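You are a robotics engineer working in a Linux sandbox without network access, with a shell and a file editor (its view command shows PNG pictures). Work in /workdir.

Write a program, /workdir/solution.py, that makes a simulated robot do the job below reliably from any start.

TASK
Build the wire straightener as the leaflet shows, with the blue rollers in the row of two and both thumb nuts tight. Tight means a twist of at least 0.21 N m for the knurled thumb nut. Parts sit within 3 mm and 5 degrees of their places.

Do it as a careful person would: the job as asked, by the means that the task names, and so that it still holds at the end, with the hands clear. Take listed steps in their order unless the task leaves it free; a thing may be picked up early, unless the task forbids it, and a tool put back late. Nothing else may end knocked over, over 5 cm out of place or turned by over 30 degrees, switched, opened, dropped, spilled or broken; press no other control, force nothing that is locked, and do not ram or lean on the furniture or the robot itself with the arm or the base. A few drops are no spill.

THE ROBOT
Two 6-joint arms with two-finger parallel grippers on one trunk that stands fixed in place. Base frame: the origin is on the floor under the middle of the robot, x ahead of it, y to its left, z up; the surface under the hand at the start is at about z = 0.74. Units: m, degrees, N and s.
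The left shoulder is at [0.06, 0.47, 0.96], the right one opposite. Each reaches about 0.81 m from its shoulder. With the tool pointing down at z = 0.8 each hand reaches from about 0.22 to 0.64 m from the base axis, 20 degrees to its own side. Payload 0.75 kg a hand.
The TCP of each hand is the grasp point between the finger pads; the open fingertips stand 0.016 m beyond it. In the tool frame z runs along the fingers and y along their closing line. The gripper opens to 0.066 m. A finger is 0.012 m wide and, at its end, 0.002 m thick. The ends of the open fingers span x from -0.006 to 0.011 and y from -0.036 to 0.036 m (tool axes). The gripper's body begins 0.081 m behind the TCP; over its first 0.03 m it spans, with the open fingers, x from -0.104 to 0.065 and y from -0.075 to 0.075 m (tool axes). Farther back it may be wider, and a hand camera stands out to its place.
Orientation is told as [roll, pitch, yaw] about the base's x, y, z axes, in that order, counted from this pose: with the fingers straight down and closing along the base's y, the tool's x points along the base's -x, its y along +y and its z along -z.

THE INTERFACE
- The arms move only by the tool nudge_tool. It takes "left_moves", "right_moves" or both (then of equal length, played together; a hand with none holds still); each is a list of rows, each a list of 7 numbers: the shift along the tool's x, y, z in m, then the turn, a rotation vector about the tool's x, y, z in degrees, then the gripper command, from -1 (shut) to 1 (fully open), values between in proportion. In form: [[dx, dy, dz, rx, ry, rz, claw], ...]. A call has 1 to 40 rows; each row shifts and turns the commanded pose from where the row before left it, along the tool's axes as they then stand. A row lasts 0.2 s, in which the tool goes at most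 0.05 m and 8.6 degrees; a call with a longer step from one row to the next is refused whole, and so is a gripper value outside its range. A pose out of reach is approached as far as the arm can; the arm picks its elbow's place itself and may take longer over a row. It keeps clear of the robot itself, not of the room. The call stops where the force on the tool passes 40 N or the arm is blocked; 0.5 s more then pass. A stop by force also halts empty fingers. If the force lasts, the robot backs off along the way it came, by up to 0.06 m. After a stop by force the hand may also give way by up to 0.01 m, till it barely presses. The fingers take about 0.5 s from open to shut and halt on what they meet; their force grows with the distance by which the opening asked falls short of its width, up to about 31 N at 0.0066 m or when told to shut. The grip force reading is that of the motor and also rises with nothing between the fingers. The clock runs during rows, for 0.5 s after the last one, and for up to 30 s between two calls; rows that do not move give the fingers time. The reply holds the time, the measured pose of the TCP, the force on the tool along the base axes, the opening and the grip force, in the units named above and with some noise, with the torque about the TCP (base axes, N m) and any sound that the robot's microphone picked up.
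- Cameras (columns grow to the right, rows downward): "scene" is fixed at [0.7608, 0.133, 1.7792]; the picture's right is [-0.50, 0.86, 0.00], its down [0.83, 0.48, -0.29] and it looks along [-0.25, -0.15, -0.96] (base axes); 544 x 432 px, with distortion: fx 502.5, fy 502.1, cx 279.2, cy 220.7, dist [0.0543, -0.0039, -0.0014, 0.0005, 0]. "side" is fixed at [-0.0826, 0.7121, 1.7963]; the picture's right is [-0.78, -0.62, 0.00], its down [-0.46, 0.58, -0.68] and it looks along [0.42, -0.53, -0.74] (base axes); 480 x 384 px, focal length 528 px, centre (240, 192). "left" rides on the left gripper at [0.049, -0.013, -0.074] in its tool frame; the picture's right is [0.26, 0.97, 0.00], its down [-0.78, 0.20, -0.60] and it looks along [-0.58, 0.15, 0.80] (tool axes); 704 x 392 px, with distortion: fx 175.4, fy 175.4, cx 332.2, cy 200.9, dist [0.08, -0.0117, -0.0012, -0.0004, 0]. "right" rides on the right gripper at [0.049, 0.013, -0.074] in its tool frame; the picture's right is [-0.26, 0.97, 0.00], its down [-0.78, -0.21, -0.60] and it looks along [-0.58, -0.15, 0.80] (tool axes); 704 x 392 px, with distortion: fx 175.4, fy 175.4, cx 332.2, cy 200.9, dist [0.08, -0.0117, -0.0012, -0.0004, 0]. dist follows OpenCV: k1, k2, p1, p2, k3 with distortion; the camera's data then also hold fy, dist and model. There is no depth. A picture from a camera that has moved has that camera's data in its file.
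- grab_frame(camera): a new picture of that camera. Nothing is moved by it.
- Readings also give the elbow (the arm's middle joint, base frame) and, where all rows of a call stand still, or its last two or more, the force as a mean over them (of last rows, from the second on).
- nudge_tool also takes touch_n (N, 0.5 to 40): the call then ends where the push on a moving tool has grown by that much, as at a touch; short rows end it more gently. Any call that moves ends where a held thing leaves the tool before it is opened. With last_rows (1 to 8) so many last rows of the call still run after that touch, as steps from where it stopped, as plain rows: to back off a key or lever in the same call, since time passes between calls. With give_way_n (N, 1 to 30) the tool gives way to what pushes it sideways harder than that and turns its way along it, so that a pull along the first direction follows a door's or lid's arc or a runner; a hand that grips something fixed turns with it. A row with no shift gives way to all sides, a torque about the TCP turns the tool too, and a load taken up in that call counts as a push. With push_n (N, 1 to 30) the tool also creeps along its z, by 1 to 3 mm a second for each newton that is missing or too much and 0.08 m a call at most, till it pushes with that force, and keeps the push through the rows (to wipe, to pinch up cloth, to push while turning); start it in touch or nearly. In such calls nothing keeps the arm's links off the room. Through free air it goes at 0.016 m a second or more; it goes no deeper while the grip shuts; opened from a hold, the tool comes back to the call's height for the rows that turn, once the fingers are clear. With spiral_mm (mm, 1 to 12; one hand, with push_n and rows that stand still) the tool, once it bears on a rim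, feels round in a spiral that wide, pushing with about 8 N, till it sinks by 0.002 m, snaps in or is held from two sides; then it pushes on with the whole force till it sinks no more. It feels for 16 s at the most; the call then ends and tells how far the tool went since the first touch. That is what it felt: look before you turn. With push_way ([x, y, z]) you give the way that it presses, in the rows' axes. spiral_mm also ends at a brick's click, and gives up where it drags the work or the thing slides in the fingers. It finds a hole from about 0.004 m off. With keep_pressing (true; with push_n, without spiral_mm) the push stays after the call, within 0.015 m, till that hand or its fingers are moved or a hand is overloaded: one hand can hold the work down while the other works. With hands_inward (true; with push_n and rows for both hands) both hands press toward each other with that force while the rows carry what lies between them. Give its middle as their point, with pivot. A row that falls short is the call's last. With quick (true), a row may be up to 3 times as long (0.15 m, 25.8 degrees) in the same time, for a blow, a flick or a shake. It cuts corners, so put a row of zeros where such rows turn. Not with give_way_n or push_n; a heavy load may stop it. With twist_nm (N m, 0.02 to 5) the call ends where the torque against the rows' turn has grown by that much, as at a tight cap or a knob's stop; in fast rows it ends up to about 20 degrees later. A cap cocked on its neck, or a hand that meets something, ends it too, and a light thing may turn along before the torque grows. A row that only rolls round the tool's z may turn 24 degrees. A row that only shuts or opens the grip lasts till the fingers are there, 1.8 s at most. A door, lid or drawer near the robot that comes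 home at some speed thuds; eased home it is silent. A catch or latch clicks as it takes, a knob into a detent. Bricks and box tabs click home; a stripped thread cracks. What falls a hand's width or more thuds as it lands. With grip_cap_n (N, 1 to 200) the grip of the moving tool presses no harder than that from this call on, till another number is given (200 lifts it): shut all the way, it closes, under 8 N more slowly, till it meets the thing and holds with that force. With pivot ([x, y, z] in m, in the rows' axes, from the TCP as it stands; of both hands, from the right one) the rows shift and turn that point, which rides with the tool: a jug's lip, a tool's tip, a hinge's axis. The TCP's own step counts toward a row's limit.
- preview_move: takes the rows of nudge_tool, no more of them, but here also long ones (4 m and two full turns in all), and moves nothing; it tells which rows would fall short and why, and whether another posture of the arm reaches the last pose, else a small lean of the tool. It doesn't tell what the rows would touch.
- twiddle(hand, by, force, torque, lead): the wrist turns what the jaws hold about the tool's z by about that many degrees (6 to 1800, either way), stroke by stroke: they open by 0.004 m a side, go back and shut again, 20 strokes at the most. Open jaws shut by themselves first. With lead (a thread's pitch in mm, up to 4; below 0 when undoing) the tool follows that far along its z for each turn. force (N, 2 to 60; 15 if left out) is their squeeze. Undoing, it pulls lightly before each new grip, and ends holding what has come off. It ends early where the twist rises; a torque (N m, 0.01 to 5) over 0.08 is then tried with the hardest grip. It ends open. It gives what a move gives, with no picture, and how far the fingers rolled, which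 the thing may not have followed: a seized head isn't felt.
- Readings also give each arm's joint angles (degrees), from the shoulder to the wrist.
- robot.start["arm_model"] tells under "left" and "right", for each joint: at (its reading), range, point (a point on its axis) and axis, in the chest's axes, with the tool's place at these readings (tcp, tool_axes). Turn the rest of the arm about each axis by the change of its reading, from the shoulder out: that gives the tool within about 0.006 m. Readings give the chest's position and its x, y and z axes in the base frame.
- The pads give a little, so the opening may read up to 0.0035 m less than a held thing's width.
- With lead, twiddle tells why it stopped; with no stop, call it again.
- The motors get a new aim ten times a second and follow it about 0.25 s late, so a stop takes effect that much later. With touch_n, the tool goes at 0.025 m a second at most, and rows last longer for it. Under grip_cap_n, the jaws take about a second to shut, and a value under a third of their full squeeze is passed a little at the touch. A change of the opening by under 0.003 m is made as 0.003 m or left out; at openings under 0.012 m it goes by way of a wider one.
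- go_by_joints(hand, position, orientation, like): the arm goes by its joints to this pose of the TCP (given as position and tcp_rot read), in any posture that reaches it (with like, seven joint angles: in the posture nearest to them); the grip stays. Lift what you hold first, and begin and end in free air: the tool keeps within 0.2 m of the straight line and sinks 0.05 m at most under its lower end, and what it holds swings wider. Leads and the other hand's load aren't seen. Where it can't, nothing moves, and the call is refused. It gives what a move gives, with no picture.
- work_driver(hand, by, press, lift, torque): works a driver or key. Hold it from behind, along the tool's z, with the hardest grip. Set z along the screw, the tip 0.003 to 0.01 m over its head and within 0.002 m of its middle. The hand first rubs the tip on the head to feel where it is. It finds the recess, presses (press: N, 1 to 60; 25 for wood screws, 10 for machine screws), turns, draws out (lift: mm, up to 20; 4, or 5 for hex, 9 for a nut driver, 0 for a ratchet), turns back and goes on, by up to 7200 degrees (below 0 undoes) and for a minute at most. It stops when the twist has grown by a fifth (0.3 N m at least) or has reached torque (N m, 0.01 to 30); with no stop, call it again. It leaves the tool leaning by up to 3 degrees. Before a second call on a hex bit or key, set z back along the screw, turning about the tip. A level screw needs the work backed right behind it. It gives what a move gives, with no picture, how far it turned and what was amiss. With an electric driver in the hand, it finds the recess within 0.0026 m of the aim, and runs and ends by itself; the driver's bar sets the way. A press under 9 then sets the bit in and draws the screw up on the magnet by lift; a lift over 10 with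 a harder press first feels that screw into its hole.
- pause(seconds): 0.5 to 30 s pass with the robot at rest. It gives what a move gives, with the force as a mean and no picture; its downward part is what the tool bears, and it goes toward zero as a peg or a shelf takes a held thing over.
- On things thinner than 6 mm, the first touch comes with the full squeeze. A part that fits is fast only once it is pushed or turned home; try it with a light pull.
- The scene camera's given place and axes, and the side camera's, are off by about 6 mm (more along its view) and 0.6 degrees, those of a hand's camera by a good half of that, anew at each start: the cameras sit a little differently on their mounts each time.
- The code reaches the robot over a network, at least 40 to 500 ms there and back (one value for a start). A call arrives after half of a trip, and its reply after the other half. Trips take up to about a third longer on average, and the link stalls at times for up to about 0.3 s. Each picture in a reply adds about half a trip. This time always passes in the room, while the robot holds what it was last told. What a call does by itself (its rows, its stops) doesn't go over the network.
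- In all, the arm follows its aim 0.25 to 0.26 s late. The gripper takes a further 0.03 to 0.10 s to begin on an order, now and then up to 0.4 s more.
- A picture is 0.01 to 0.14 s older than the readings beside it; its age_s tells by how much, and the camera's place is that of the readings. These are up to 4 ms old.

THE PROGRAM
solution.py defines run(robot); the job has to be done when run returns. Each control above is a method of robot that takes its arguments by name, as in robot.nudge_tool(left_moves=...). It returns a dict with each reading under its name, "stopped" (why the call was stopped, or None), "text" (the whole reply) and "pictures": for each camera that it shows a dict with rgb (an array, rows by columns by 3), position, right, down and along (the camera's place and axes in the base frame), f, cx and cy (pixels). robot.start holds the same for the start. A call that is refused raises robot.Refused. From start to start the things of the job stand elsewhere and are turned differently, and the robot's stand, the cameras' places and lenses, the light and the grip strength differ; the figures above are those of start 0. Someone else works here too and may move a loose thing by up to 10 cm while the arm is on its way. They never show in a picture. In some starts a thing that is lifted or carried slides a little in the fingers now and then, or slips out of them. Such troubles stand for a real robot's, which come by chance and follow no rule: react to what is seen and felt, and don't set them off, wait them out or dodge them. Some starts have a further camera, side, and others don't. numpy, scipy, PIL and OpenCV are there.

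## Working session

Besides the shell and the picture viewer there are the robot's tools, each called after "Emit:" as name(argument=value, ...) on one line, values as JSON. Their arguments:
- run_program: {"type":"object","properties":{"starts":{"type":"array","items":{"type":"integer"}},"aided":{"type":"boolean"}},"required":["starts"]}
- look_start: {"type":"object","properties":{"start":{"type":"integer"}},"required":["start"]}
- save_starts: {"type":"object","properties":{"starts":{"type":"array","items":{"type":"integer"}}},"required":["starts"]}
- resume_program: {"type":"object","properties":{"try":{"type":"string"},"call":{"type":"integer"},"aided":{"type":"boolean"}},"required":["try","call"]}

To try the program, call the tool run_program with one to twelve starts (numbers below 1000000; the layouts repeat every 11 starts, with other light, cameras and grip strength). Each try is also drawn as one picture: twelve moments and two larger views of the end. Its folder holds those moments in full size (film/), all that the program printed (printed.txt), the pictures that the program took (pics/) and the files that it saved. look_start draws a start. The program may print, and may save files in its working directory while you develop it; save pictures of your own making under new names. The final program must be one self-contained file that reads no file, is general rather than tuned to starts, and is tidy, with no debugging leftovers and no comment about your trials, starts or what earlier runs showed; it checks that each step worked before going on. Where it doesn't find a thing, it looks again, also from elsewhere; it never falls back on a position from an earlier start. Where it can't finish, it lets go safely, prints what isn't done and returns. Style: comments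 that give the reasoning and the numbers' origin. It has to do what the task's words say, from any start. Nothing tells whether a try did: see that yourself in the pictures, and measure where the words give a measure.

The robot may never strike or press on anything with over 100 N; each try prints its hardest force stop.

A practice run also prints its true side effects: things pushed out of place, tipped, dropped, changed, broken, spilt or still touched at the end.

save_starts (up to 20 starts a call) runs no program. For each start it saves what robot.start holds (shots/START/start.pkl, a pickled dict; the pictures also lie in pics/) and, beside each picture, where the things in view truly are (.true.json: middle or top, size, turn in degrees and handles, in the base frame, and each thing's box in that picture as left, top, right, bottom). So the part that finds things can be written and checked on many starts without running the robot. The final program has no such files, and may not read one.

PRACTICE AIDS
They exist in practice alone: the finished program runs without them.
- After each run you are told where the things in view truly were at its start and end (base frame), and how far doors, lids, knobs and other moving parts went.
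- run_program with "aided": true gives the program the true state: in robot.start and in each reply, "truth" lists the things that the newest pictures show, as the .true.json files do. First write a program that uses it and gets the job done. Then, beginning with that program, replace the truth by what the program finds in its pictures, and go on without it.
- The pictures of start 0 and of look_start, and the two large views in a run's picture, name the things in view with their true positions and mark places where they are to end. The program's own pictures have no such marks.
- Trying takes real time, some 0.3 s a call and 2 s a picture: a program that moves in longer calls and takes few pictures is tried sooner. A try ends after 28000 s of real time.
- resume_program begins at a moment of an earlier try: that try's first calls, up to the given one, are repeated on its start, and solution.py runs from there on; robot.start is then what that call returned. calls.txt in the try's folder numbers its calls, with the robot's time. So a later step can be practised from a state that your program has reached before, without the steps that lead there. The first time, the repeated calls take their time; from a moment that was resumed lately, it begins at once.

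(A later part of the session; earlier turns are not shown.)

View /workdir/v/leaf.png

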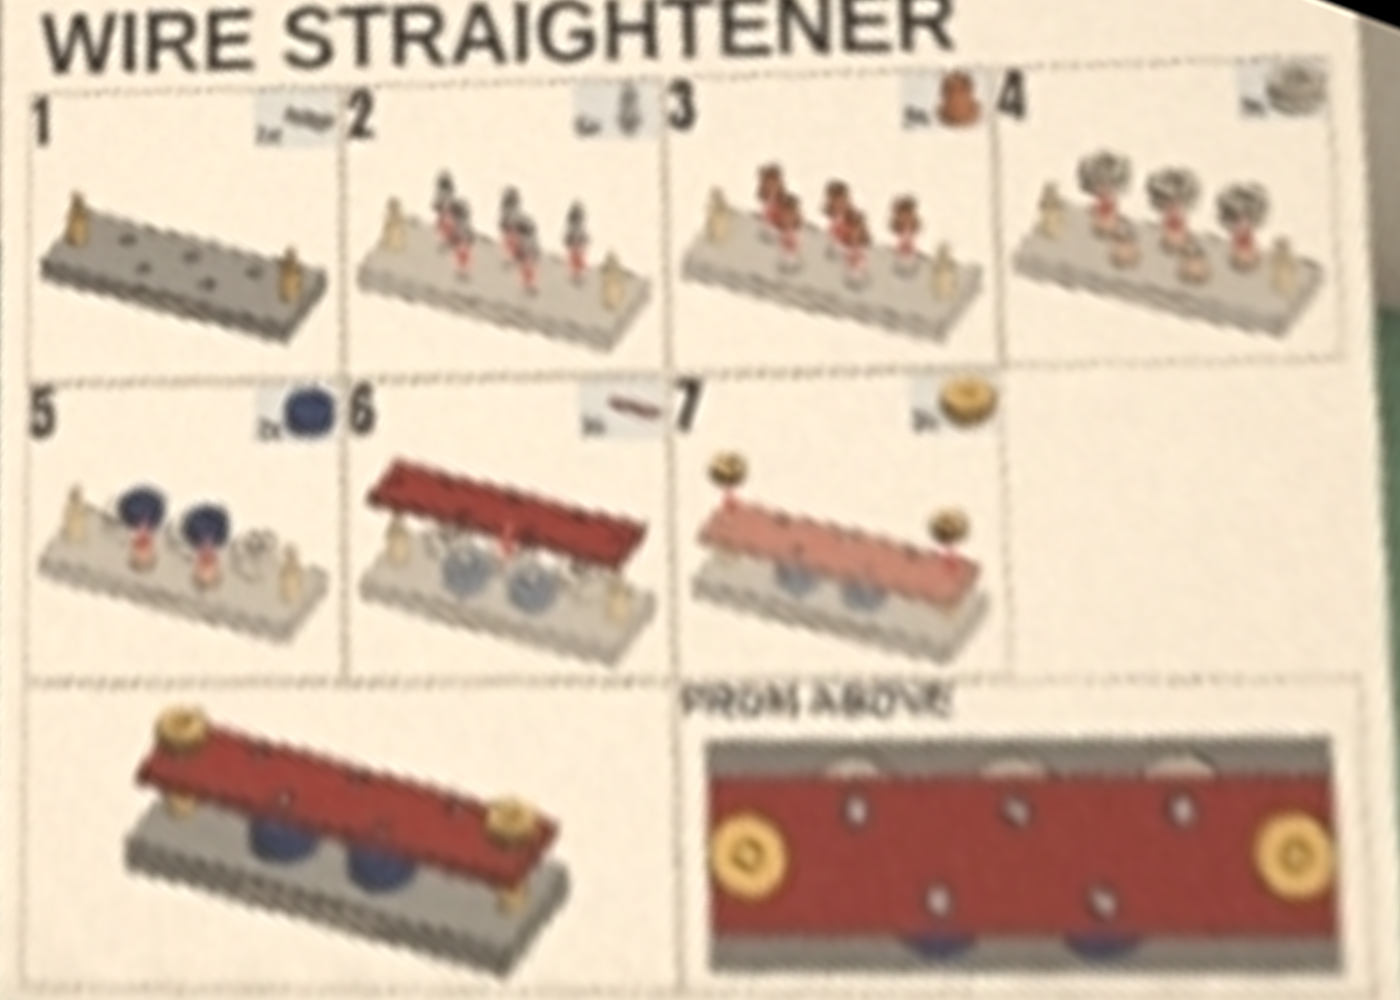

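Emit:
look_start(start=10)

```text
time_s: 0.0
left_position: [0.3404, 0.0929, 1.009]
left_tcp_rot: [1.1, 0.8, -0.3]
left_wrist_force: [0.6, -0.1, -0.1]
left_torque: [-0.01, 0.0, 0.0]
left_finger_gap: 0.066
left_grip_force: 0.0
left_joint angles: [53.4, 23.6, 0.0, 66.8, 0.1, 91.0, 53.0]
left_elbow: [0.1641, 0.33, 1.211]
right_position: [0.3154, -0.1602, 1.0722]
right_tcp_rot: [-1.0, 0.7, 0.3]
right_wrist_force: [-0.1, -0.1, -0.6]
right_torque: [0.03, 0.05, 0.01]
right_finger_gap: 0.066
right_grip_force: 0.1
right_joint angles: [50.5, 9.2, 0.0, 76.0, -0.1, 96.0, 50.2]
right_elbow: [0.1279, -0.388, 1.2469]
chest position: [-0.0001, 0.0001, 0.96]
chest axes: [[1.0, 0.0004, 0.0], [-0.0004, 1.0, 0.0], [0.0, 0.0, 1.0]]
pictures: runs/002_start10/pics/000_scene.png, runs/002_start10/pics/000_right.png, runs/002_start10/pics/000_left.png, runs/002_start10/pics/000_side.png
```

```bash
cd /workdir; cat > solution.py <<'EOF'
import numpy as np, time, pickle, os, sys
from scipy.spatial.transform import Rotation as Ro
R0=np.diag([-1.,1,-1])
def rot(rpy): return Ro.from_euler('xyz',rpy,degrees=True).as_matrix()@R0
def run(robot):
    print(os.getcwd(), sys.version, os.path.exists('/workdir/solution.py'))
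    print([a for a in dir(robot) if not a.startswith('_')])
    st={'r':robot.start}
    print(robot.start.get('truth'))
    log=[]
    def pose(h): return np.array(st['r'][h+'_position']),rot(st['r'][h+'_tcp_rot'])
    def go(h,p,R,g=1,**k):
        p0,Ra=pose(h)
        rv=Ro.from_matrix(Ra.T@R).as_rotvec()
        n=int(max(1,np.ceil(np.linalg.norm(p-p0)/0.03),np.ceil(np.degrees(np.linalg.norm(rv))/7)))
        rows=[];Rc=Ra
        for i in range(n):
            rows.append(list(Rc.T@(p-p0)/n)+list(np.degrees(rv)/n)+[g]);Rc=Rc@Ro.from_rotvec(rv/n).as_matrix()
        t=time.time()
        r=robot.nudge_tool(**{h+'_moves':rows},**k);st['r']=r
        print('go',np.round(p,4),'->',r[h+'_position'],r[h+'_tcp_rot'],r[h+'_wrist_force'],r['stopped'],list(r.get('pictures',{})),r['time_s'],round(time.time()-t,2))
        return r
    def pic(c):
        t=time.time();r=robot.grab_frame(camera=c);print('pic',c,round(time.time()-t,2),r.keys());log.append(r);return r
    r=go('left',np.array([.50,.0,.92]),rot([0,0,0]));print(r['text'])
    for i in range(2):
        r=robot.nudge_tool(left_moves=[[0,0,0,0,0,0,1]]);st['r']=r;print(r['left_position'],r['left_tcp_rot'])
    r=pic('left');print(r['text'])
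    go('left',np.array([.50,.0,.85]),rot([0,0,0]));pic('left')
    go('left',np.array([.49,.06,.83]),rot([0,0,0]));pic('left')
    go('left',np.array([.49,.06,.83]),rot([0,0,0]),g=-1);robot.pause(seconds=1);pic('left')
    go('left',np.array([.49,.06,.88]),rot([0,0,0]),g=1)
    go('left',np.array([.62,.18,.86]),rot([0,0,0]));pic('left')
    go('left',np.array([.63,.18,.81]),rot([0,0,0]));pic('left')
    go('left',np.array([.43,.22,.86]),rot([0,0,0]))
    go('left',np.array([.42,.22,.815]),rot([0,0,0]));pic('left')
    go('left',np.array([.42,.3,.95]),rot([0,0,0]))
    go('right',np.array([.46,-.3,.88]),rot([0,0,0]));pic('right')
    go('right',np.array([.46,-.36,.82]),rot([0,0,0]));pic('right')
    go('right',np.array([.58,-.3,.83]),rot([0,0,0]));pic('right')
    go('right',np.array([.5,-.1,.93]),rot([0,0,0]));pic('right')
    go('right',np.array([.58,-.0,.93]),rot([0,-20,0]));pic('right')
    pic('scene')
    pickle.dump(log,open('log.pkl','wb'))
EOF
```

```text
(no output)
```

Emit:
run_program(starts=[0], aided=true)

```text
start 0: the program ran to its end; ended at 34 s after 31 calls; force stops 0; side effects: none; picture: runs/003_start0/film.png
truly, at the start (base frame, m): straightener base middle [0.504, -0.013, 0.77], turned -74.0 degrees; steel axle middle [0.576, 0.393, 0.762], turned -8.0 degrees; flanged bronze bush middle [0.444, 0.262, 0.768], turned 22.0 degrees; white guide roller middle [0.532, -0.225, 0.766], turned 158.0 degrees; steel axle middle [0.644, 0.267, 0.762], turned -125.0 degrees; flanged bronze bush middle [0.438, 0.371, 0.768], turned 150.0 degrees; white guide roller middle [0.432, -0.269, 0.766], turned -94.0 degrees; steel axle middle [0.641, 0.198, 0.762], turned 25.0 degrees; flanged bronze bush middle [0.587, 0.187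, 0.768], turned 121.0 degrees; white guide roller middle [0.532, -0.365, 0.766], turned 53.0 degrees; steel axle middle [0.643, 0.39, 0.762], turned 133.0 degrees; flanged bronze bush middle [0.558, 0.144, 0.768], turned 68.0 degrees; blue guide roller middle [0.496, -0.293, 0.766], turned -153.0 degrees; steel axle middle [0.673, 0.157, 0.748], turned 78.0 degrees; flanged bronze bush middle [0.415, 0.199, 0.75], turned -53.0 degrees; blue guide roller middle [0.45, -0.191, 0.766], turned 46.0 degrees
truly, at the end (base frame, m): straightener base middle [0.504, -0.013, 0.77], turned -74.0 degrees; steel axle middle [0.576, 0.393, 0.762], turned -8.0 degrees; flanged bronze bush middle [0.444, 0.262, 0.768], turned 22.0 degrees; white guide roller middle [0.532, -0.225, 0.766], turned 158.0 degrees; steel axle middle [0.644, 0.267, 0.762], turned -125.0 degrees; flanged bronze bush middle [0.438, 0.371, 0.768], turned 150.0 degrees; white guide roller middle [0.432, -0.269, 0.766], turned -94.0 degrees; steel axle middle [0.641, 0.198, 0.762], turned 25.0 degrees; flanged bronze bush middle [0.587, 0.187, 0.768], turned 121.0 degrees; white guide roller middle [0.532, -0.365, 0.766], turned 53.0 degrees; steel axle middle [0.643, 0.39, 0.762], turned 133.0 degrees; flanged bronze bush middle [0.558, 0.144, 0.768], turned 68.0 degrees; blue guide roller middle [0.496, -0.293, 0.766], turned -153.0 degrees; steel axle middle [0.673, 0.157, 0.748], turned 78.0 degrees; flanged bronze bush middle [0.415, 0.199, 0.75], turned -53.0 degrees; blue guide roller middle [0.45, -0.191, 0.766], turned 46.0 degrees
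.0, 1.0]]
[0.4387, 0.0407, 0.9559] [0.2, 0.2, -0.3]
[0.4387, 0.0408, 0.9557] [0.2, 0.2, -0.3]
pic left 1.34 dict_keys(['stopped', 'text', 'taken', 'truth', 'pictures'])
taken
go [0.5  0.   0.85] -> [0.4407, 0.0387, 0.9501] [0.0, 0.0, -0.3] [0.5, -0.5, -0.9] None [] 5.7 0.76
pic left 1.36 dict_keys(['stopped', 'text', 'taken', 'truth', 'pictures'])
go [0.49 0.06 0.83] -> [0.4893, 0.0649, 0.8308] [0.2, 0.5, 0.1] [-1.6, 1.6, 0.7] None [] 8.1 1.21
pic left 1.19 dict_keys(['stopped', 'text', 'taken', 'truth', 'pictures'])
go [0.49 0.06 0.83] -> [0.4917, 0.0626, 0.8281] [0.0, -0.1, 0.1] [-3.4, 4.2, 0.0] None [] 10.1 0.91
pic left 1.38 dict_keys(['stopped', 'text', 'taken', 'truth', 'pictures'])
go [0.49 0.06 0.88] -> [0.4891, 0.0602, 0.8698] [0.3, 0.2, 0.1] [-2.1, 2.5, 0.8] None [] 13.5 0.75
go [0.62 0.18 0.86] -> [0.5013, 0.0707, 0.8722] [0.0, -0.2, 0.3] [0.3, 0.5, 1.4] None [] 14.5 0.66
pic left 1.09 dict_keys(['stopped', 'text', 'taken', 'truth', 'pictures'])
go [0.63 0.18 0.81] -> [0.5235, 0.0934, 0.8629] [-0.1, -0.3, 0.6] [-2.2, 1.2, 0.0] None [] 16.1 0.8
pic left 1.11 dict_keys(['stopped', 'text', 'taken', 'truth', 'pictures'])
go [0.43 0.22 0.86] -> [0.4297, 0.219, 0.8539] [0.2, 0.9, -0.7] [2.3, -1.8, 0.0] None [] 18.9 1.32
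go [0.42  0.22  0.815] -> [0.4241, 0.2211, 0.8252] [-0.7, -1.2, -0.1] [1.2, -0.4, 0.2] None [] 20.1 1.28
pic left 0.91 dict_keys(['stopped', 'text', 'taken', 'truth', 'pictures'])
go [0.42 0.3  0.95] -> [0.4108, 0.299, 0.9344] [0.9, 1.5, 0.3] [-1.2, 0.6, -0.8] None [] 22.3 1.13
go [ 0.46 -0.3   0.88] -> [0.4588, -0.2975, 0.8854] [0.6, -0.2, -0.3] [0.9, 1.0, 0.7] None [] 24.4 1.2
pic right 1.5 dict_keys(['stopped', 'text', 'taken', 'truth', 'pictures'])
go [ 0.46 -0.36  0.82] -> [0.4622, -0.3585, 0.8192] [0.3, -0.3, 0.1] [0.0, -0.8, 1.4] None [] 26.4 1.04
pic right 1.11 dict_keys(['stopped', 'text', 'taken', 'truth', 'pictures'])
go [ 0.58 -0.3   0.83] -> [0.5754, -0.3037, 0.8224] [-0.4, 1.0, 0.1] [-3.3, -0.3, 1.1] None [] 28.6 1.06
pic right 1.16 dict_keys(['stopped', 'text', 'taken', 'truth', 'pictures'])
go [ 0.5  -0.1   0.93] -> [0.5015, -0.1001, 0.9303] [-0.6, 0.0, 0.5] [-3.1, -3.0, 0.4] None [] 31.7 1.59
pic right 1.43 dict_keys(['stopped', 'text', 'taken', 'truth', 'pictures'])
go [ 0.58 -0.    0.93] -> [0.5086, -0.0954, 0.9316] [-0.2, -1.7, 0.3] [0.3, 1.1, 0.0] None [] 33.1 0.74
pic right 1.02 dict_keys(['stopped', 'text', 'taken', 'truth', 'pictures'])
pic scene 0.95 dict_keys(['stopped', 'text', 'taken', 'truth', 'pictures'])
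```

```bash
cd /workdir; ls runs/003_start0 runs/003_start0/pics; cut -c1-600 runs/003_start0/printed.txt | head -30; cut -c1-400 runs/003_start0/calls.txt
```

```text
runs/003_start0:
calls.txt
film
film.png
log.pkl
pics
printed.txt
solution.py

runs/003_start0/pics:
000_left.json
000_left.png
000_right.json
000_right.png
000_scene.json
000_scene.png
000_side.json
000_side.png
004_left.json
004_left.png
007_left.json
007_left.png
009_left.json
009_left.png
013_left.json
013_left.png
016_left.json
016_left.png
018_left.json
018_left.png
022_left.json
022_left.png
026_right.json
026_right.png
028_right.json
028_right.png
030_right.json
030_right.png
033_right.json
033_right.png
035_right.json
035_right.png
036_scene.json
036_scene.png
/workdir/runs/003_start0 3.13.15 (main, Aug  5 2026, 12:25:43) [GCC 15.3.0] True
['Refused', 'start']
[{'name': 'straightener base', 'centre': [0.504, -0.013, 0.77], 'size': [0.216, 0.076, 0.06], 'yaw': -74.0, 'tilt': 0, 'foot_top_z': [0.74, 0.799]}, {'name': 'steel axle', 'centre': [0.576, 0.393, 0.762], 'size': [0.018, 0.018, 0.045], 'yaw': -8.0, 'tilt': 0, 'foot_top_z': [0.74, 0.785]}, {'name': 'flanged bronze bush', 'centre': [0.444, 0.262, 0.768], 'size': [0.022, 0.022, 0.02], 'yaw': 22.0, 'tilt': 0, 'foot_top_z': [0.758, 0.778]}, {'name': 'white guide roller', 'centre': [0.532, -0.225, 0.766], 'size': [0.036, 0.036, 0.016], 'yaw': 158.0, 'tilt': 0, 'foot_top_z': [0.758, 0.774]}, {'name':
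go [0.5  0.   0.92] -> [0.4375, 0.042, 0.9529] [0.8, 0.7, -0.3] [-0.3, 0.8, 0.4] None [] 2.2 1.37
time_s: 2.2
left_position: [0.4375, 0.042, 0.9529]
left_tcp_rot: [0.8, 0.7, -0.3]
left_wrist_force: [-0.3, 0.8, 0.4]
left_torque: [-0.01, 0.05, 0.0]
left_finger_gap: 0.066
left_grip_force: 0.0
left_joint angles: [48.6, 59.0, 0.0, 13.7, 0.1, 108.4, 48.2]
left_elbow: [0.251, 0.2541, 1.0629]
left hand out of reach, approached as far as the arm can: row 6 (row 6: the arm is stretched; short by 0.025 m and 0.0 degrees)
right_position: [0.3941, -0.2024, 0.9996]
right_tcp_rot: [-0.9, 0.7, 0.2]
right_wrist_force: [-0.1, -0.4, -0.2]
right_torque: [-0.01, 0.04, 0.0]
right_finger_gap: 0.066
right_grip_force: 0.1
right_joint angles: [38.8, 14.8, 0.0, 82.0, -0.2, 84.3, 38.6]
right_elbow: [0.1651, -0.386, 1.2351]
left joints allow a turn about the tool's z of: [220.0, -120.0]
chest position: [-0.0, 0.0001, 0.9601]
chest axes: [[1.0, 0.0, 0.0], [0.0, 1.0, 0.0], [0.0, 0.0, 1.0]]
[0.4387, 0.0407, 0.9559] [0.2, 0.2, -0.3]
[0.4387, 0.0408, 0.9557] [0.2, 0.2, -0.3]
pic left 1.34 dict_keys(['stopped', 'text', 'taken', 'truth', 'pictures'])
taken
go [0.5  0.   0.85] -> [0.4407, 0.0387, 0.9501] [0.0, 0.0, -0.3] [0.5, -0.5, -0.9] None [] 5.7 0.76
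1 2.2 s nudge_tool
2 3.2 s nudge_tool
3 4.3 s nudge_tool
4 4.5 s grab_frame
5 5.7 s nudge_tool
6 6.0 s grab_frame
7 8.1 s nudge_tool
8 8.4 s grab_frame
9 10.1 s nudge_tool
10 11.9 s pause
11 12.1 s grab_frame
12 13.5 s nudge_tool
13 14.5 s nudge_tool
14 14.8 s grab_frame
15 16.1 s nudge_tool
16 16.5 s grab_frame
17 18.9 s nudge_tool
18 20.1 s nudge_tool
19 20.4 s grab_frame
20 22.3 s nudge_tool
21 24.4 s nudge_tool
22 24.7 s grab_frame
23 26.4 s nudge_tool
24 26.7 s grab_frame
25 28.6 s nudge_tool
26 29.0 s grab_frame
27 31.7 s nudge_tool
28 32.0 s grab_frame
29 33.1 s nudge_tool
30 33.4 s grab_frame
31 33.8 s grab_frame
```

```bash
cd /workdir; cat > mont.py <<'EOF'
import sys,cv2,numpy as np
def mont(files,out,cols=2,s=1.0):
    ims=[cv2.imread(f) if isinstance(f,str) else f for f in files]
    if s!=1: ims=[cv2.resize(i,None,fx=s,fy=s,interpolation=cv2.INTER_CUBIC if s>1 else cv2.INTER_AREA) for i in ims]
    h=max(i.shape[0] for i in ims);w=max(i.shape[1] for i in ims)
    rows=-(-len(ims)//cols)
    o=np.zeros((rows*h,cols*w,3),np.uint8)
    for k,i in enumerate(ims):
        o[k//cols*h:k//cols*h+i.shape[0],k%cols*w:k%cols*w+i.shape[1]]=i
        if isinstance(files[k],str): cv2.putText(o,files[k].split('/')[-1][:-4],(k%cols*w+3,k//cols*h+14),0,0.5,(0,255,255),1)
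    cv2.imwrite(out,o)
if __name__=='__main__':
    mont(sys.argv[4:],sys.argv[1],int(sys.argv[2]),float(sys.argv[3]))
EOF
cd runs/003_start0/pics; python3 /workdir/mont.py /workdir/v/m.png 2 1 009_left.png 013_left.png 022_left.png 028_right.png 030_right.png 033_right.png
```

```text
(no output)
```

View /workdir/v/m.png

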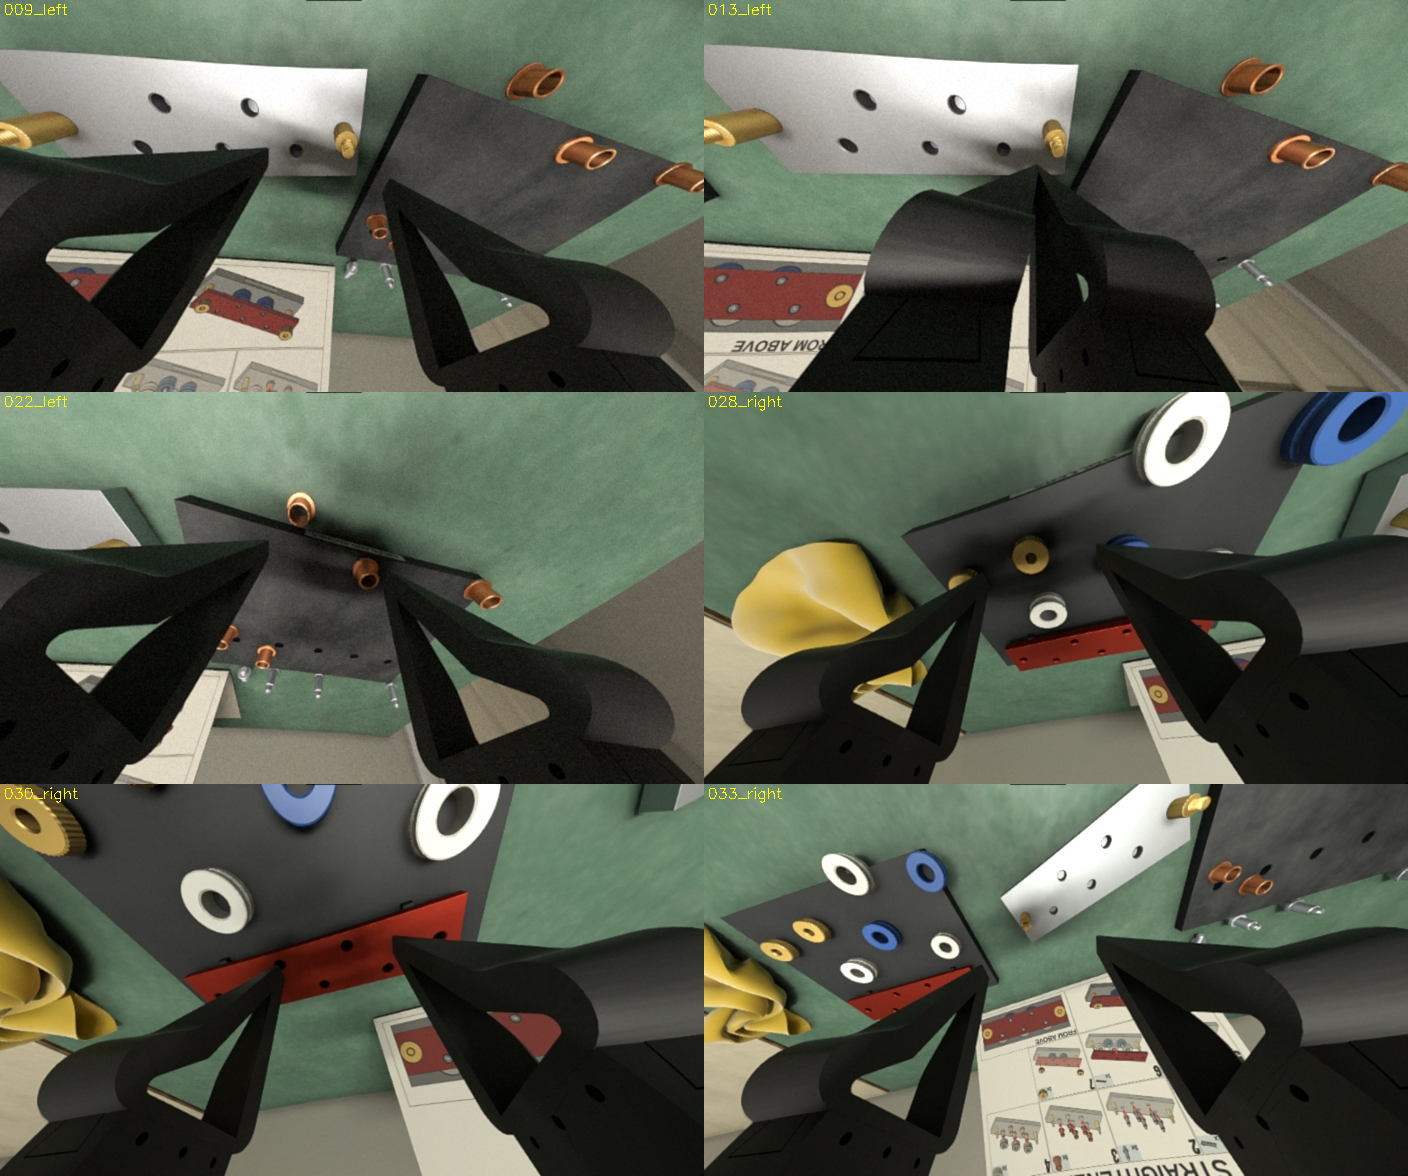

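```bash
cd /workdir; mkdir -p dev; cat > dev/kin.py <<'EOF'
import numpy as np
from scipy.spatial.transform import Rotation as Ro
R0=np.diag([-1.,1,-1])
def rot(rpy): return Ro.from_euler('xyz',rpy,degrees=True).as_matrix()@R0
def rpy(R): return Ro.from_matrix(R@R0).as_euler('xyz',degrees=True)
def rv(v): return Ro.from_rotvec(v).as_matrix()
def logR(R): return Ro.from_matrix(R).as_rotvec()
def Rx(a): c,s=np.cos(a),np.sin(a); return np.array([[1,0,0],[0,c,-s],[0,s,c]])
def Ry(a): c,s=np.cos(a),np.sin(a); return np.array([[c,0,s],[0,1,0],[-s,0,c]])
def Rz(a): c,s=np.cos(a),np.sin(a); return np.array([[c,-s,0],[s,c,0],[0,0,1]])
SG={'left':-1,'right':1}
UP=np.array([0.05955,0,0.3]);FORE=0.3;HAND=0.1998
def chain(h,q):
    """q: 6 joint angles in rad; returns joint points, axes, tcp, R"""
    s=SG[h];S=np.array([0.06,-0.47*s,0.96])
    R1=Rz(s*q[0]);R2=R1@Ry(q[1]);E=S+R2@UP;R3=R2@Ry(q[2]);W=E+R3[:,2]*FORE
    R4=R3@Rz(s*q[3]);R5=R4@Ry(q[4]);R6=R5@Rz(s*q[5])
    P=[S,S,E,E,W,W];A=[np.array([0,0,1.])*s,R1[:,1],R2[:,1],R3[:,2]*s,R4[:,1],R5[:,2]*s]
    return np.array(P),np.array(A),W+R6[:,2]*HAND,R6
def fk(h,q): return chain(h,q)[2:]
def ik(h,p,R):
    s=SG[h];S=np.array([0.06,-0.47*s,0.96]);W=p-R[:,2]*HAND-S
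    az=np.arctan2(W[1],W[0]);r=np.hypot(W[0],W[1]);d=np.linalg.norm(W);L=np.linalg.norm(UP);o=np.arctan2(UP[0],UP[2])
    c=(d*d-L*L-FORE**2)/(2*L*FORE)
    if abs(c)>1: return None
    e=np.arccos(c);a=np.arctan2(r,W[2])-np.arctan2(FORE*np.sin(e),L+FORE*np.cos(e))
    q1=a-o;q2=e+o
    M=(Rz(az)@Ry(q1+q2)).T@R
    q4=np.arccos(np.clip(M[2,2],-1,1));q3=np.arctan2(M[1,2],M[0,2]);q5=np.arctan2(M[2,1],-M[2,0])
    return np.array([s*az,q1,q2,s*q3,q4,s*q5])
def q6(r,h): return np.radians(np.array(r[h+'_joint angles'])[[0,1,3,4,5,6]])
if __name__=='__main__':
    import pickle
    for i in range(4):
        s=pickle.load(open(f'/workdir/shots/{i}/start.pkl','rb'))
        for h in SG:
            m=s['arm_model'][h];q=np.radians(np.array(m['at'])[[0,1,3,4,5,6]]);P,A,p,R=chain(h,q)
            print(h,np.round((p-m['tcp']-[0,0,.96])*1e3,2),np.round((p-s[h+'_position'])*1e3,2),np.round(np.degrees(logR(R.T@np.array(m['tool_axes']).T)),2),np.round(np.sum(A*np.array(m['axis'])[[0,1,3,4,5,6]],1),3),np.round(np.degrees(ik(h,p,R)-q),3))
EOF
python3 dev/kin.py
cat > solution.py <<'EOF'
import sys,time,pickle
sys.path.insert(0,'/workdir/dev')
from kin import *
def run(robot):
    h='left';r=robot.start;log=[]
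    c=[np.array(r[h+'_position']),rot(r[h+'_tcp_rot'])]
    def go(p,R=None,n=None,extra=0,**k):
        p=np.array(p,float);p0,Ra=c
        if R is None:R=Ra
        v=logR(Ra.T@R)
        n=n or int(max(1,np.ceil(np.linalg.norm(p-p0)/0.03),np.ceil(np.degrees(np.linalg.norm(v))/7)))
        rows=[];Rc=Ra
        for i in range(n):
            rows.append(list(Rc.T@(p-p0)/n)+list(np.degrees(v)/n)+[1]);Rc=Rc@rv(v/n)
        rows+=[[0,0,0,0,0,0,1]]*extra
        t=time.time()
        r=robot.nudge_tool(**{h+'_moves':rows},**k);c[:]=p,R
        pm=np.array(r[h+'_position']);Rm=rot(r[h+'_tcp_rot'])
        print(np.round(p*1e3,1),np.round((pm-p)*1e3,1),np.round(np.degrees(logR(Rm@R.T)),1),np.round(np.degrees(q6(r,h)-ik(h,p,R)),1),r[h+'_wrist_force'],r['stopped'],r['time_s'],round(time.time()-t,2))
        log.append((p,R,r))
    P=np.array([.36,.1,.85])
    go(P,rot([0,0,-50]))
    for i in range(2): go(P)
    for ax in range(3):
        print('axis',ax)
        e=np.eye(3)[ax]*1e-3
        for k in [2,4,6,8,12,16,14,12,10,8,4,0,-4,-8,0]: go(P+e*k)
    print('slow')
    go(P+[0,0,.03],n=1);go(P,n=10);go(P+[0,0,.03],n=10);go(P,n=1);go(P,extra=10)
    pickle.dump(log,open('log.pkl','wb'))
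EOF
```

```text
left [-0.07  0.01 -0.06] [0.13 0.01 0.04] [-0.01 -0.05 -0.05] [1. 1. 1. 1. 1. 1.] [ 0. -0. -0. -0.  0. -0.]
right [-0.11  0.   -0.07] [-0.21  0.   -0.17] [ 0.   -0.05  0.04] [1. 1. 1. 1. 1. 1.] [ 0. -0.  0.  0.  0.  0.]
left [-0.1  -0.    0.04] [-0.1   0.1   0.04] [-0.01 -0.04 -0.05] [1. 1. 1. 1. 1. 1.] [-0. -0.  0.  0. -0. -0.]
right [-0.12 -0.   -0.07] [-0.02  0.1  -0.17] [ 0.   -0.05  0.04] [1. 1. 1. 1. 1. 1.] [-0.  0. -0. -0.  0. -0.]
left [-0.07 -0.02 -0.02] [-0.17  0.18  0.18] [ 0.   -0.04 -0.05] [1. 1. 1. 1. 1. 1.] [ 0.  0.  0. -0. -0. -0.]
right [-0.13  0.04 -0.  ] [-0.03  0.04 -0.  ] [ 0.01 -0.04  0.05] [1. 1. 1. 1. 1. 1.] [-0. -0.  0.  0.  0.  0.]
left [-0.05  0.03 -0.13] [-0.05 -0.27 -0.03] [-0.   -0.05 -0.05] [1. 1. 1. 1. 1. 1.] [ 0. -0.  0.  0. -0.  0.]
right [-0.04 -0.05 -0.  ] [-0.14 -0.35  0.1 ] [ 0.   -0.04  0.04] [1. 1. 1. 1. 1. 1.] [ 0. -0. -0. -0.  0.  0.]
```

Emit:
run_program(starts=[0])

```text
start 0: the program ran to its end; ended at 60 s after 53 calls; force stops 0; side effects: none; picture: runs/004_start0/film.png
truly, at the start (base frame, m): straightener base middle [0.504, -0.013, 0.77], turned -74.0 degrees; steel axle middle [0.576, 0.393, 0.762], turned -8.0 degrees; flanged bronze bush middle [0.444, 0.262, 0.768], turned 22.0 degrees; white guide roller middle [0.532, -0.225, 0.766], turned 158.0 degrees; steel axle middle [0.644, 0.267, 0.762], turned -125.0 degrees; flanged bronze bush middle [0.438, 0.371, 0.768], turned 150.0 degrees; white guide roller middle [0.432, -0.269, 0.766], turned -94.0 degrees; steel axle middle [0.641, 0.198, 0.762], turned 25.0 degrees; flanged bronze bush middle [0.587, 0.187, 0.768], turned 121.0 degrees; white guide roller middle [0.532, -0.365, 0.766], turned 53.0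 degrees; steel axle middle [0.643, 0.39, 0.762], turned 133.0 degrees; flanged bronze bush middle [0.558, 0.144, 0.768], turned 68.0 degrees; blue guide roller middle [0.496, -0.293, 0.766], turned -153.0 degrees; steel axle middle [0.673, 0.157, 0.748], turned 78.0 degrees; flanged bronze bush middle [0.415, 0.199, 0.75], turned -53.0 degrees; blue guide roller middle [0.45, -0.191, 0.766], turned 46.0 degrees
truly, at the end (base frame, m): straightener base middle [0.504, -0.013, 0.77], turned -74.0 degrees; steel axle middle [0.576, 0.393, 0.762], turned -8.0 degrees; flanged bronze bush middle [0.444, 0.262, 0.768], turned 22.0 degrees; white guide roller middle [0.532, -0.225, 0.766], turned 158.0 degrees; steel axle middle [0.644, 0.267, 0.762], turned -125.0 degrees; flanged bronze bush middle [0.438, 0.371, 0.768], turned 150.0 degrees; white guide roller middle [0.432, -0.269, 0.766], turned -94.0 degrees; steel axle middle [0.641, 0.198, 0.762], turned 25.0 degrees; flanged bronze bush middle [0.587, 0.187, 0.768], turned 121.0 degrees; white guide roller middle [0.532, -0.365, 0.766], turned 53.0 degrees; steel axle middle [0.643, 0.39, 0.762], turned 133.0 degrees; flanged bronze bush middle [0.558, 0.144, 0.768], turned 68.0 degrees; blue guide roller middle [0.496, -0.293, 0.766], turned -153.0 degrees; steel axle middle [0.673, 0.157, 0.748], turned 78.0 degrees; flanged bronze bush middle [0.415, 0.199, 0.75], turned -53.0 degrees; blue guide roller middle [0.45, -0.191, 0.766], turned 46.0 degrees
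.1 0.1] [-0.4 -0.2  0.1 -0.1  0.3 -0.3] [-2.2, 2.3, -0.4] None 33.5 1.29
[360. 100. 850.] [ 0.2 -3.6 -0.9] [0.4 0.2 0.1] [ 0.2  0.9 -1.3 -0.1  0.8  0.3] [1.3, -1.3, 0.6] None 34.5 0.69
axis 2
[360. 100. 852.] [ 0.4 -3.1 -3.1] [ 0.4  0.2 -0. ] [ 0.2  1.  -1.1 -0.1  0.5  0.2] [1.3, -1.9, -0.4] None 35.5 0.66
[360. 100. 854.] [ 0.4 -2.8 -5. ] [ 0.4  0.2 -0. ] [ 0.2  1.2 -0.9 -0.1  0.3  0.2] [0.9, -1.9, -0.8] None 36.5 0.66
[360. 100. 856.] [-0.2 -1.9 -6.7] [ 0.6  0.4 -0. ] [ 0.2  1.3 -0.8 -0.1  0.2  0.2] [1.5, -2.7, -0.2] None 37.5 0.88
[360. 100. 858.] [-0.8 -1.4 -7.4] [ 0.7  0.4 -0. ] [ 0.2  1.2 -0.7 -0.1  0.3  0.2] [0.4, -1.5, -0.7] None 38.5 0.66
[360. 100. 862.] [-2.1  0.2 -9.2] [ 1.1  0.8 -0. ] [ 0.1  1.3 -0.4 -0.1  0.3  0.2] [0.7, -0.6, -1.1] None 39.5 1.29
[360. 100. 866.] [ -3.    1.4 -10.3] [ 1.3  1.  -0. ] [ 0.1  1.3 -0.1 -0.1  0.4  0.2] [0.0, -0.6, -0.5] None 40.5 0.66
[360. 100. 864.] [-2.1  0.9 -7.8] [ 1.1  0.8 -0. ] [ 0.1  1.1 -0.3 -0.1  0.5  0.2] [0.4, -1.9, -0.7] None 41.5 0.67
[360. 100. 862.] [-1.7  0.5 -5.6] [1.  0.7 0.1] [ 0.1  1.  -0.4 -0.1  0.6  0.2] [-1.0, -0.2, 0.3] None 42.6 0.95
[360. 100. 860.] [-1.2 -0.5 -3.6] [0.7 0.4 0.1] [ 0.1  0.8 -0.5 -0.1  0.6  0.2] [2.2, -0.9, -0.4] None 43.6 0.64
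[360. 100. 858.] [ 0.1 -1.8 -1.7] [0.3 0.1 0.1] [ 0.1  0.6 -0.7 -0.1  0.4  0.2] [0.5, -1.1, 0.0] None 44.6 1.26
[360. 100. 854.] [ 0.8 -3.   2.5] [-0.  -0.1  0.1] [ 0.1  0.3 -0.9 -0.1  0.6  0.2] [1.1, -1.4, 1.1] None 45.6 0.62
[360. 100. 850.] [ 1.3 -3.1  4.7] [-0.3 -0.3  0.1] [ 0.1 -0.  -0.9 -0.1  0.6  0.1] [-0.3, 0.3, 0.7] None 46.6 0.71
[360. 100. 846.] [ 1.7 -3.5  6.3] [-0.5 -0.4  0.1] [ 0.1 -0.2 -0.9 -0.1  0.6  0.1] [0.4, -0.5, 0.8] None 47.6 0.84
[360. 100. 842.] [ 1.7 -4.   6.5] [-0.5 -0.4  0.1] [ 0.1 -0.3 -1.  -0.1  0.7  0.1] [0.7, 0.9, 0.8] None 48.6 0.64
[360. 100. 850.] [ 0.  -1.1 -1.7] [0.3 0.1 0.1] [ 0.1  0.5 -0.5 -0.1  0.3  0.1] [0.3, -0.8, -0.3] None 49.6 1.39
slow
[360. 100. 880.] [ -3.9   3.5 -11.8] [1.2 0.9 0.1] [ 0.1  1.   0.8 -0.1 -0.2  0.1] [-1.0, 0.0, 0.0] None 50.6 0.87
[360. 100. 850.] [ 1.7 -3.1  6.9] [-0.5 -0.4  0.1] [ 0.1 -0.3 -0.9 -0.1  0.6  0.1] [0.9, -1.0, 1.1] None 53.4 2.11
[360. 100. 880.] [ -3.5   3.1 -11.1] [1.3 1.  0.1] [ 0.1  1.1  0.5 -0.1  0.1  0.1] [-1.0, -0.4, -1.0] None 56.2 2.23
[360. 100. 850.] [ 0.6 -1.7  7.6] [-0.5 -0.4  0.1] [ 0.1 -0.7 -0.4 -0.1  0.5  0.1] [0.0, 0.1, 0.2] None 57.2 1.26
[360. 100. 850.] [ 0.3 -1.2  6.4] [-0.4 -0.3  0.1] [ 0.1 -0.6 -0.2 -0.1  0.4  0.1] [-0.7, -0.4, -0.1] None 60.3 1.68
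```

```bash
cd /workdir; head -36 runs/004_start0/printed.txt
```

```text
[360. 100. 850.] [-0.2 -3.2  8.4] [-0.4 -0.5  0.2] [ 0.3 -0.6 -0.7 -0.1  0.7  0.5] [0.8, -0.6, 1.1] None 2.3 1.55
[360. 100. 850.] [-0.1 -3.1  7.4] [-0.3 -0.4  0.1] [ 0.3 -0.5 -0.6 -0.1  0.7  0.3] [-0.4, -0.3, 0.8] None 3.3 0.65
[360. 100. 850.] [-0.2 -2.9  7.2] [-0.3 -0.4  0.1] [ 0.3 -0.5 -0.6 -0.1  0.7  0.3] [0.7, -0.9, 0.0] None 4.3 0.62
axis 0
[362. 100. 850.] [-1.5 -1.1  3.4] [ 0.1 -0.1 -0. ] [ 0.3 -0.3 -0.2 -0.1  0.5  0.3] [-1.7, 1.3, 0.5] None 5.3 0.63
[364. 100. 850.] [-2.8 -0.1  3.2] [ 0.1 -0.  -0. ] [ 0.3 -0.5  0.2 -0.1  0.5  0.3] [-2.7, 2.6, -0.2] None 6.2 1.32
[366. 100. 850.] [-3.2 -0.2  2.7] [ 0.2  0.1 -0. ] [ 0.4 -0.5  0.2 -0.1  0.5  0.4] [-1.2, 2.2, 0.0] None 7.3 0.66
[368. 100. 850.] [-2.7  0.   2. ] [ 0.2  0.1 -0. ] [ 0.3 -0.3  0.2 -0.1  0.4  0.4] [-2.1, 2.7, 0.4] None 8.3 0.65
[372. 100. 850.] [-2.5 -0.9  2.8] [ 0.1 -0.   0.1] [ 0.3 -0.3 -0.1 -0.1  0.5  0.4] [-2.2, 2.1, 0.6] None 9.3 0.73
[376. 100. 850.] [-1.3 -0.2  1.5] [0.2 0.1 0.1] [ 0.2 -0.2 -0.1 -0.1  0.5  0.3] [-2.9, 2.4, 0.1] None 10.3 0.65
[374. 100. 850.] [ 0.9 -0.4  1.6] [0.2 0.1 0.1] [ 0.   0.2 -0.5 -0.1  0.7  0.1] [0.2, 0.0, 0.4] None 11.3 1.54
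[372. 100. 850.] [ 2.8 -0.3  1.1] [0.2 0.1 0.1] [-0.2  0.4 -0.9 -0.1  0.7 -0.1] [0.9, -0.4, -0.1] None 12.3 0.89
[370. 100. 850.] [4.1 0.3 0. ] [0.2 0.1 0.1] [-0.3  0.6 -1.  -0.1  0.6 -0.2] [0.7, -1.2, 0.4] None 13.4 0.66
[368. 100. 850.] [ 3.9  0.3 -1.8] [0.4 0.2 0.1] [-0.3  0.9 -1.  -0.1  0.6 -0.2] [2.5, -2.0, -0.3] None 14.4 0.63
[364. 100. 850.] [ 2.5  1.6 -6.8] [0.8 0.5 0.1] [-0.3  1.2 -0.7 -0.1  0.5 -0.2] [2.5, -3.6, -0.5] None 15.4 0.66
[360. 100. 850.] [ 2.4  0.9 -7. ] [ 0.8  0.5 -0. ] [-0.3  1.4 -1.  -0.1  0.5 -0.3] [1.8, -3.7, -0.6] None 16.5 1.31
[356. 100. 850.] [ 3.   0.9 -6. ] [ 0.8  0.5 -0. ] [-0.3  1.3 -0.9 -0.1  0.5 -0.2] [2.1, -2.0, -0.5] None 17.6 0.79
[352. 100. 850.] [ 2.6  0.8 -5.2] [0.8 0.5 0.1] [-0.3  1.1 -0.9 -0.1  0.6 -0.2] [1.3, -2.8, -0.7] None 18.6 0.77
[360. 100. 850.] [-3.4  1.2 -2.8] [0.8 0.5 0.1] [ 0.2  0.3  0.2 -0.1  0.5  0.3] [-0.3, 1.2, 0.3] None 19.6 0.63
axis 1
[360. 102. 850.] [-2.3 -0.  -2.5] [ 0.7  0.4 -0. ] [ 0.3  0.5 -0.3 -0.1  0.7  0.3] [-0.6, 0.2, 0.8] None 20.5 0.62
[360. 104. 850.] [-1.1 -1.6 -2.6] [ 0.6  0.4 -0. ] [ 0.2  0.8 -0.8 -0.1  0.8  0.2] [1.2, -2.7, -0.2] None 21.5 1.18
[360. 106. 850.] [-0.8 -1.3 -5.2] [ 0.7  0.4 -0. ] [ 0.2  1.1 -0.7 -0.1  0.5  0.2] [2.2, -3.3, -0.6] None 22.5 0.63
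[360. 108. 850.] [-1.3 -2.3 -6.2] [ 0.7  0.4 -0. ] [ 0.3  1.2 -0.9 -0.1  0.5  0.3] [1.8, -2.1, -0.6] None 23.5 0.66
[360. 112. 850.] [-0.7 -2.  -7. ] [0.7 0.4 0.1] [ 0.3  1.3 -0.8 -0.1  0.4  0.4] [1.5, -2.9, -1.5] None 24.5 0.67
[360. 116. 850.] [ 0.3 -1.9 -6.2] [0.7 0.4 0.1] [ 0.2  1.4 -1.  -0.1  0.5  0.3] [1.6, -2.1, -1.1] None 25.5 0.63
[360. 114. 850.] [ 0.2  0.3 -6.1] [0.8 0.5 0.1] [ 0.   1.  -0.5 -0.1  0.4  0.1] [0.7, -1.5, -0.1] None 26.5 0.67
[360. 112. 850.] [ 0.   2.5 -5.9] [0.8 0.5 0.1] [-0.1  0.7 -0.1 -0.1  0.3 -0. ] [0.1, 0.2, -0.1] None 27.5 1.3
[360. 110. 850.] [-0.1  4.3 -5. ] [0.8 0.6 0.1] [-0.3  0.5  0.2 -0.1  0.3 -0.2] [-0.2, 0.8, 0.1] None 28.5 0.62
[360. 108. 850.] [ 0.3  4.3 -3.4] [0.7 0.4 0.1] [-0.4  0.2  0.3 -0.1  0.2 -0.3] [-1.7, 1.3, -1.0] None 29.5 0.63
[360. 104. 850.] [0.2 2.4 1.3] [ 0.2  0.1 -0. ] [-0.2 -0.3  0.2 -0.1  0.3 -0.2] [-1.7, 1.3, -0.2] None 30.5 0.63
[360. 100. 850.] [0.9 3.6 1.9] [0.2 0.1 0.1] [-0.4 -0.4  0.3 -0.1  0.3 -0.3] [-2.2, 2.5, 1.0] None 31.5 0.63
[360.  96. 850.] [1.3 3.1 1.1] [ 0.2  0.1 -0. ] [-0.4 -0.3  0.2 -0.1  0.3 -0.3] [-1.6, 2.8, 0.6] None 32.5 0.76
[360.  92. 850.] [1.5 3.  2. ] [0.2 0.1 0.1] [-0.4 -0.2  0.1 -0.1  0.3 -0.3] [-2.2, 2.3, -0.4] None 33.5 1.29
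[360. 100. 850.] [ 0.2 -3.6 -0.9] [0.4 0.2 0.1] [ 0.2  0.9 -1.3 -0.1  0.8  0.3] [1.3, -1.3, 0.6] None 34.5 0.69
axis 2
```

```bash
cd /workdir; cat > dev/mo.py <<'EOF'
import sys,time,pickle
from kin import *
def toolR(az,lean,roll=0):
    """fingers down, heading az, leaning outward by lean, rolled about tool z (deg)"""
    return Rz(np.radians(az))@Ry(-np.radians(lean))@R0@Rz(np.radians(roll))
def azim(h,p): return np.degrees(np.arctan2(p[1]+0.47*SG[h],p[0]-0.06))
class A:
    def __init__(s,robot,h,log):
        s.robot=robot;s.h=h;s.r=robot.start;s.p=np.array(s.r[h+'_position']);s.R=rot(s.r[h+'_tcp_rot']);s.g=1;s.log=log
    def meas(s): return np.array(s.r[s.h+'_position']),rot(s.r[s.h+'_tcp_rot'])
    def go(s,p,R=None,n=None,extra=0,g=None,v=0.04,pr=True,**k):
        p=np.array(p,float);h=s.h
        if R is None:R=s.R
        if g is not None:s.g=g
        w=logR(s.R.T@R)
        n=n or int(max(1,np.ceil(np.linalg.norm(p-s.p)/v),np.ceil(np.degrees(np.linalg.norm(w))/8)))
        rows=[];Rc=s.R
        for i in range(n):
            rows.append(list(Rc.T@(p-s.p)/n)+list(np.degrees(w)/n)+[s.g]);Rc=Rc@rv(w/n)
        rows+=[[0,0,0,0,0,0,s.g]]*extra
        t=time.time()
        r=s.r=s.robot.nudge_tool(**{h+'_moves':rows},**k);s.p,s.R=p,R
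        pm,Rm=s.meas();q=ik(h,p,R)
        if pr: print(h[0],np.round(p*1e3,1),np.round((pm-p)*1e3,1),np.round(np.degrees(q6(r,h)-q),1) if q is not None else None,r[h+'_wrist_force'],r[h+'_finger_gap'],r['stopped'],r['time_s'],round(time.time()-t,2),'REACH' if 'reach' in r['text'] else '')
        s.log.append(dict(kind='move',h=h,p=p,R=R,r=r))
        return r
    def pic(s,c=None,tag=''):
        c=c or s.h
        r=s.robot.grab_frame(camera=c);s.log.append(dict(kind='pic',h=s.h,cam=c,pic=r['pictures'][c],r=s.r,truth=r.get('truth'),tag=tag));return r['pictures'][c]
EOF
cat > solution.py <<'EOF'
import sys
sys.path.insert(0,'/workdir/dev')
from mo import *
CAM=np.array([0.049,0,-0.074])
def run(robot):
    log=[];rng=np.random.default_rng(1)
    b=[t for t in robot.start['truth'] if 'base' in t['name']][0];B=np.array(b['centre']);B[2]=.756
    arms={h:A(robot,h,log) for h in SG}
    for h in SG:
        a=arms[h];a.go([.3,-.45*SG[h],1.0],toolR(0,0))
    arms['left'].pic('scene')
    for h in SG:
        a=arms[h];P=[]
        while len(P)<22:
            p=np.array([rng.uniform(.3,.6),-SG[h]*rng.uniform(-.08,.25),rng.uniform(.84,.95)])
            R=toolR(azim(h,p)+rng.uniform(-50,50),rng.uniform(-10,45),rng.uniform(-60,60))@Rx(np.radians(rng.uniform(-20,20)))
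            q=ik(h,p,R)
            if q is None or q[2]<.45 or q[4]>2.1 or abs(q[5])>2.6 or abs(q[3])>1.3: continue
            if np.linalg.norm(p-B)>.24: continue
            c=a.robot.start['pictures'][h];Rt=rot(robot.start[h+'_tcp_rot']);Rc=Rt.T@np.array([c['right'],c['down'],c['along']]).T
            ok=0
            for k in (-.1,0,.1):
                X=B+k*np.array([np.cos(np.radians(b['yaw'])),np.sin(np.radians(b['yaw'])),0])
                x=Rc.T@(R.T@(X-p)-CAM)
                ok+=x[2]>0 and abs(x[0]/x[2])<1.5 and -1.0<x[1]/x[2]<-.3
            if ok<3: continue
            P.append((p,R))
        while P:
            k=int(np.argmin([np.linalg.norm(p-a.p)+.1*np.linalg.norm(logR(R.T@a.R)) for p,R in P]));p,R=P.pop(k)
            a.go(p,R,extra=1);a.pic()
        a.go([.3,-.45*SG[h],1.0],toolR(0,0))
    a=arms['left']
    u=np.array([np.cos(np.radians(b['yaw'])),np.sin(np.radians(b['yaw'])),0])
    S=min((B+u*.095,B-u*.095),key=lambda s:np.linalg.norm(s-[.06,.47,.756]))
    R=toolR(azim('left',S),15)
    a.go(S+[0,0,.08],R,extra=1);a.pic(tag='stud')
    a.go(S+[0,0,.02],R,extra=1,v=.015);a.pic(tag='stud')
    a.go(a.p,g=-1,extra=2);a.pic(tag='stud');print(a.r['text'])
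    for i in range(4):
        a.go(a.p+[-.02,0,0],v=.005);a.pic(tag='drag');print([t for t in a.r['truth'] if 'base' in t['name']])
    a.go(a.p,g=1,extra=2);a.go(a.p+[0,0,.08]);a.pic(tag='after')
    pickle.dump(log,open('log.pkl','wb'))
EOF
```

```text
(no output)
```

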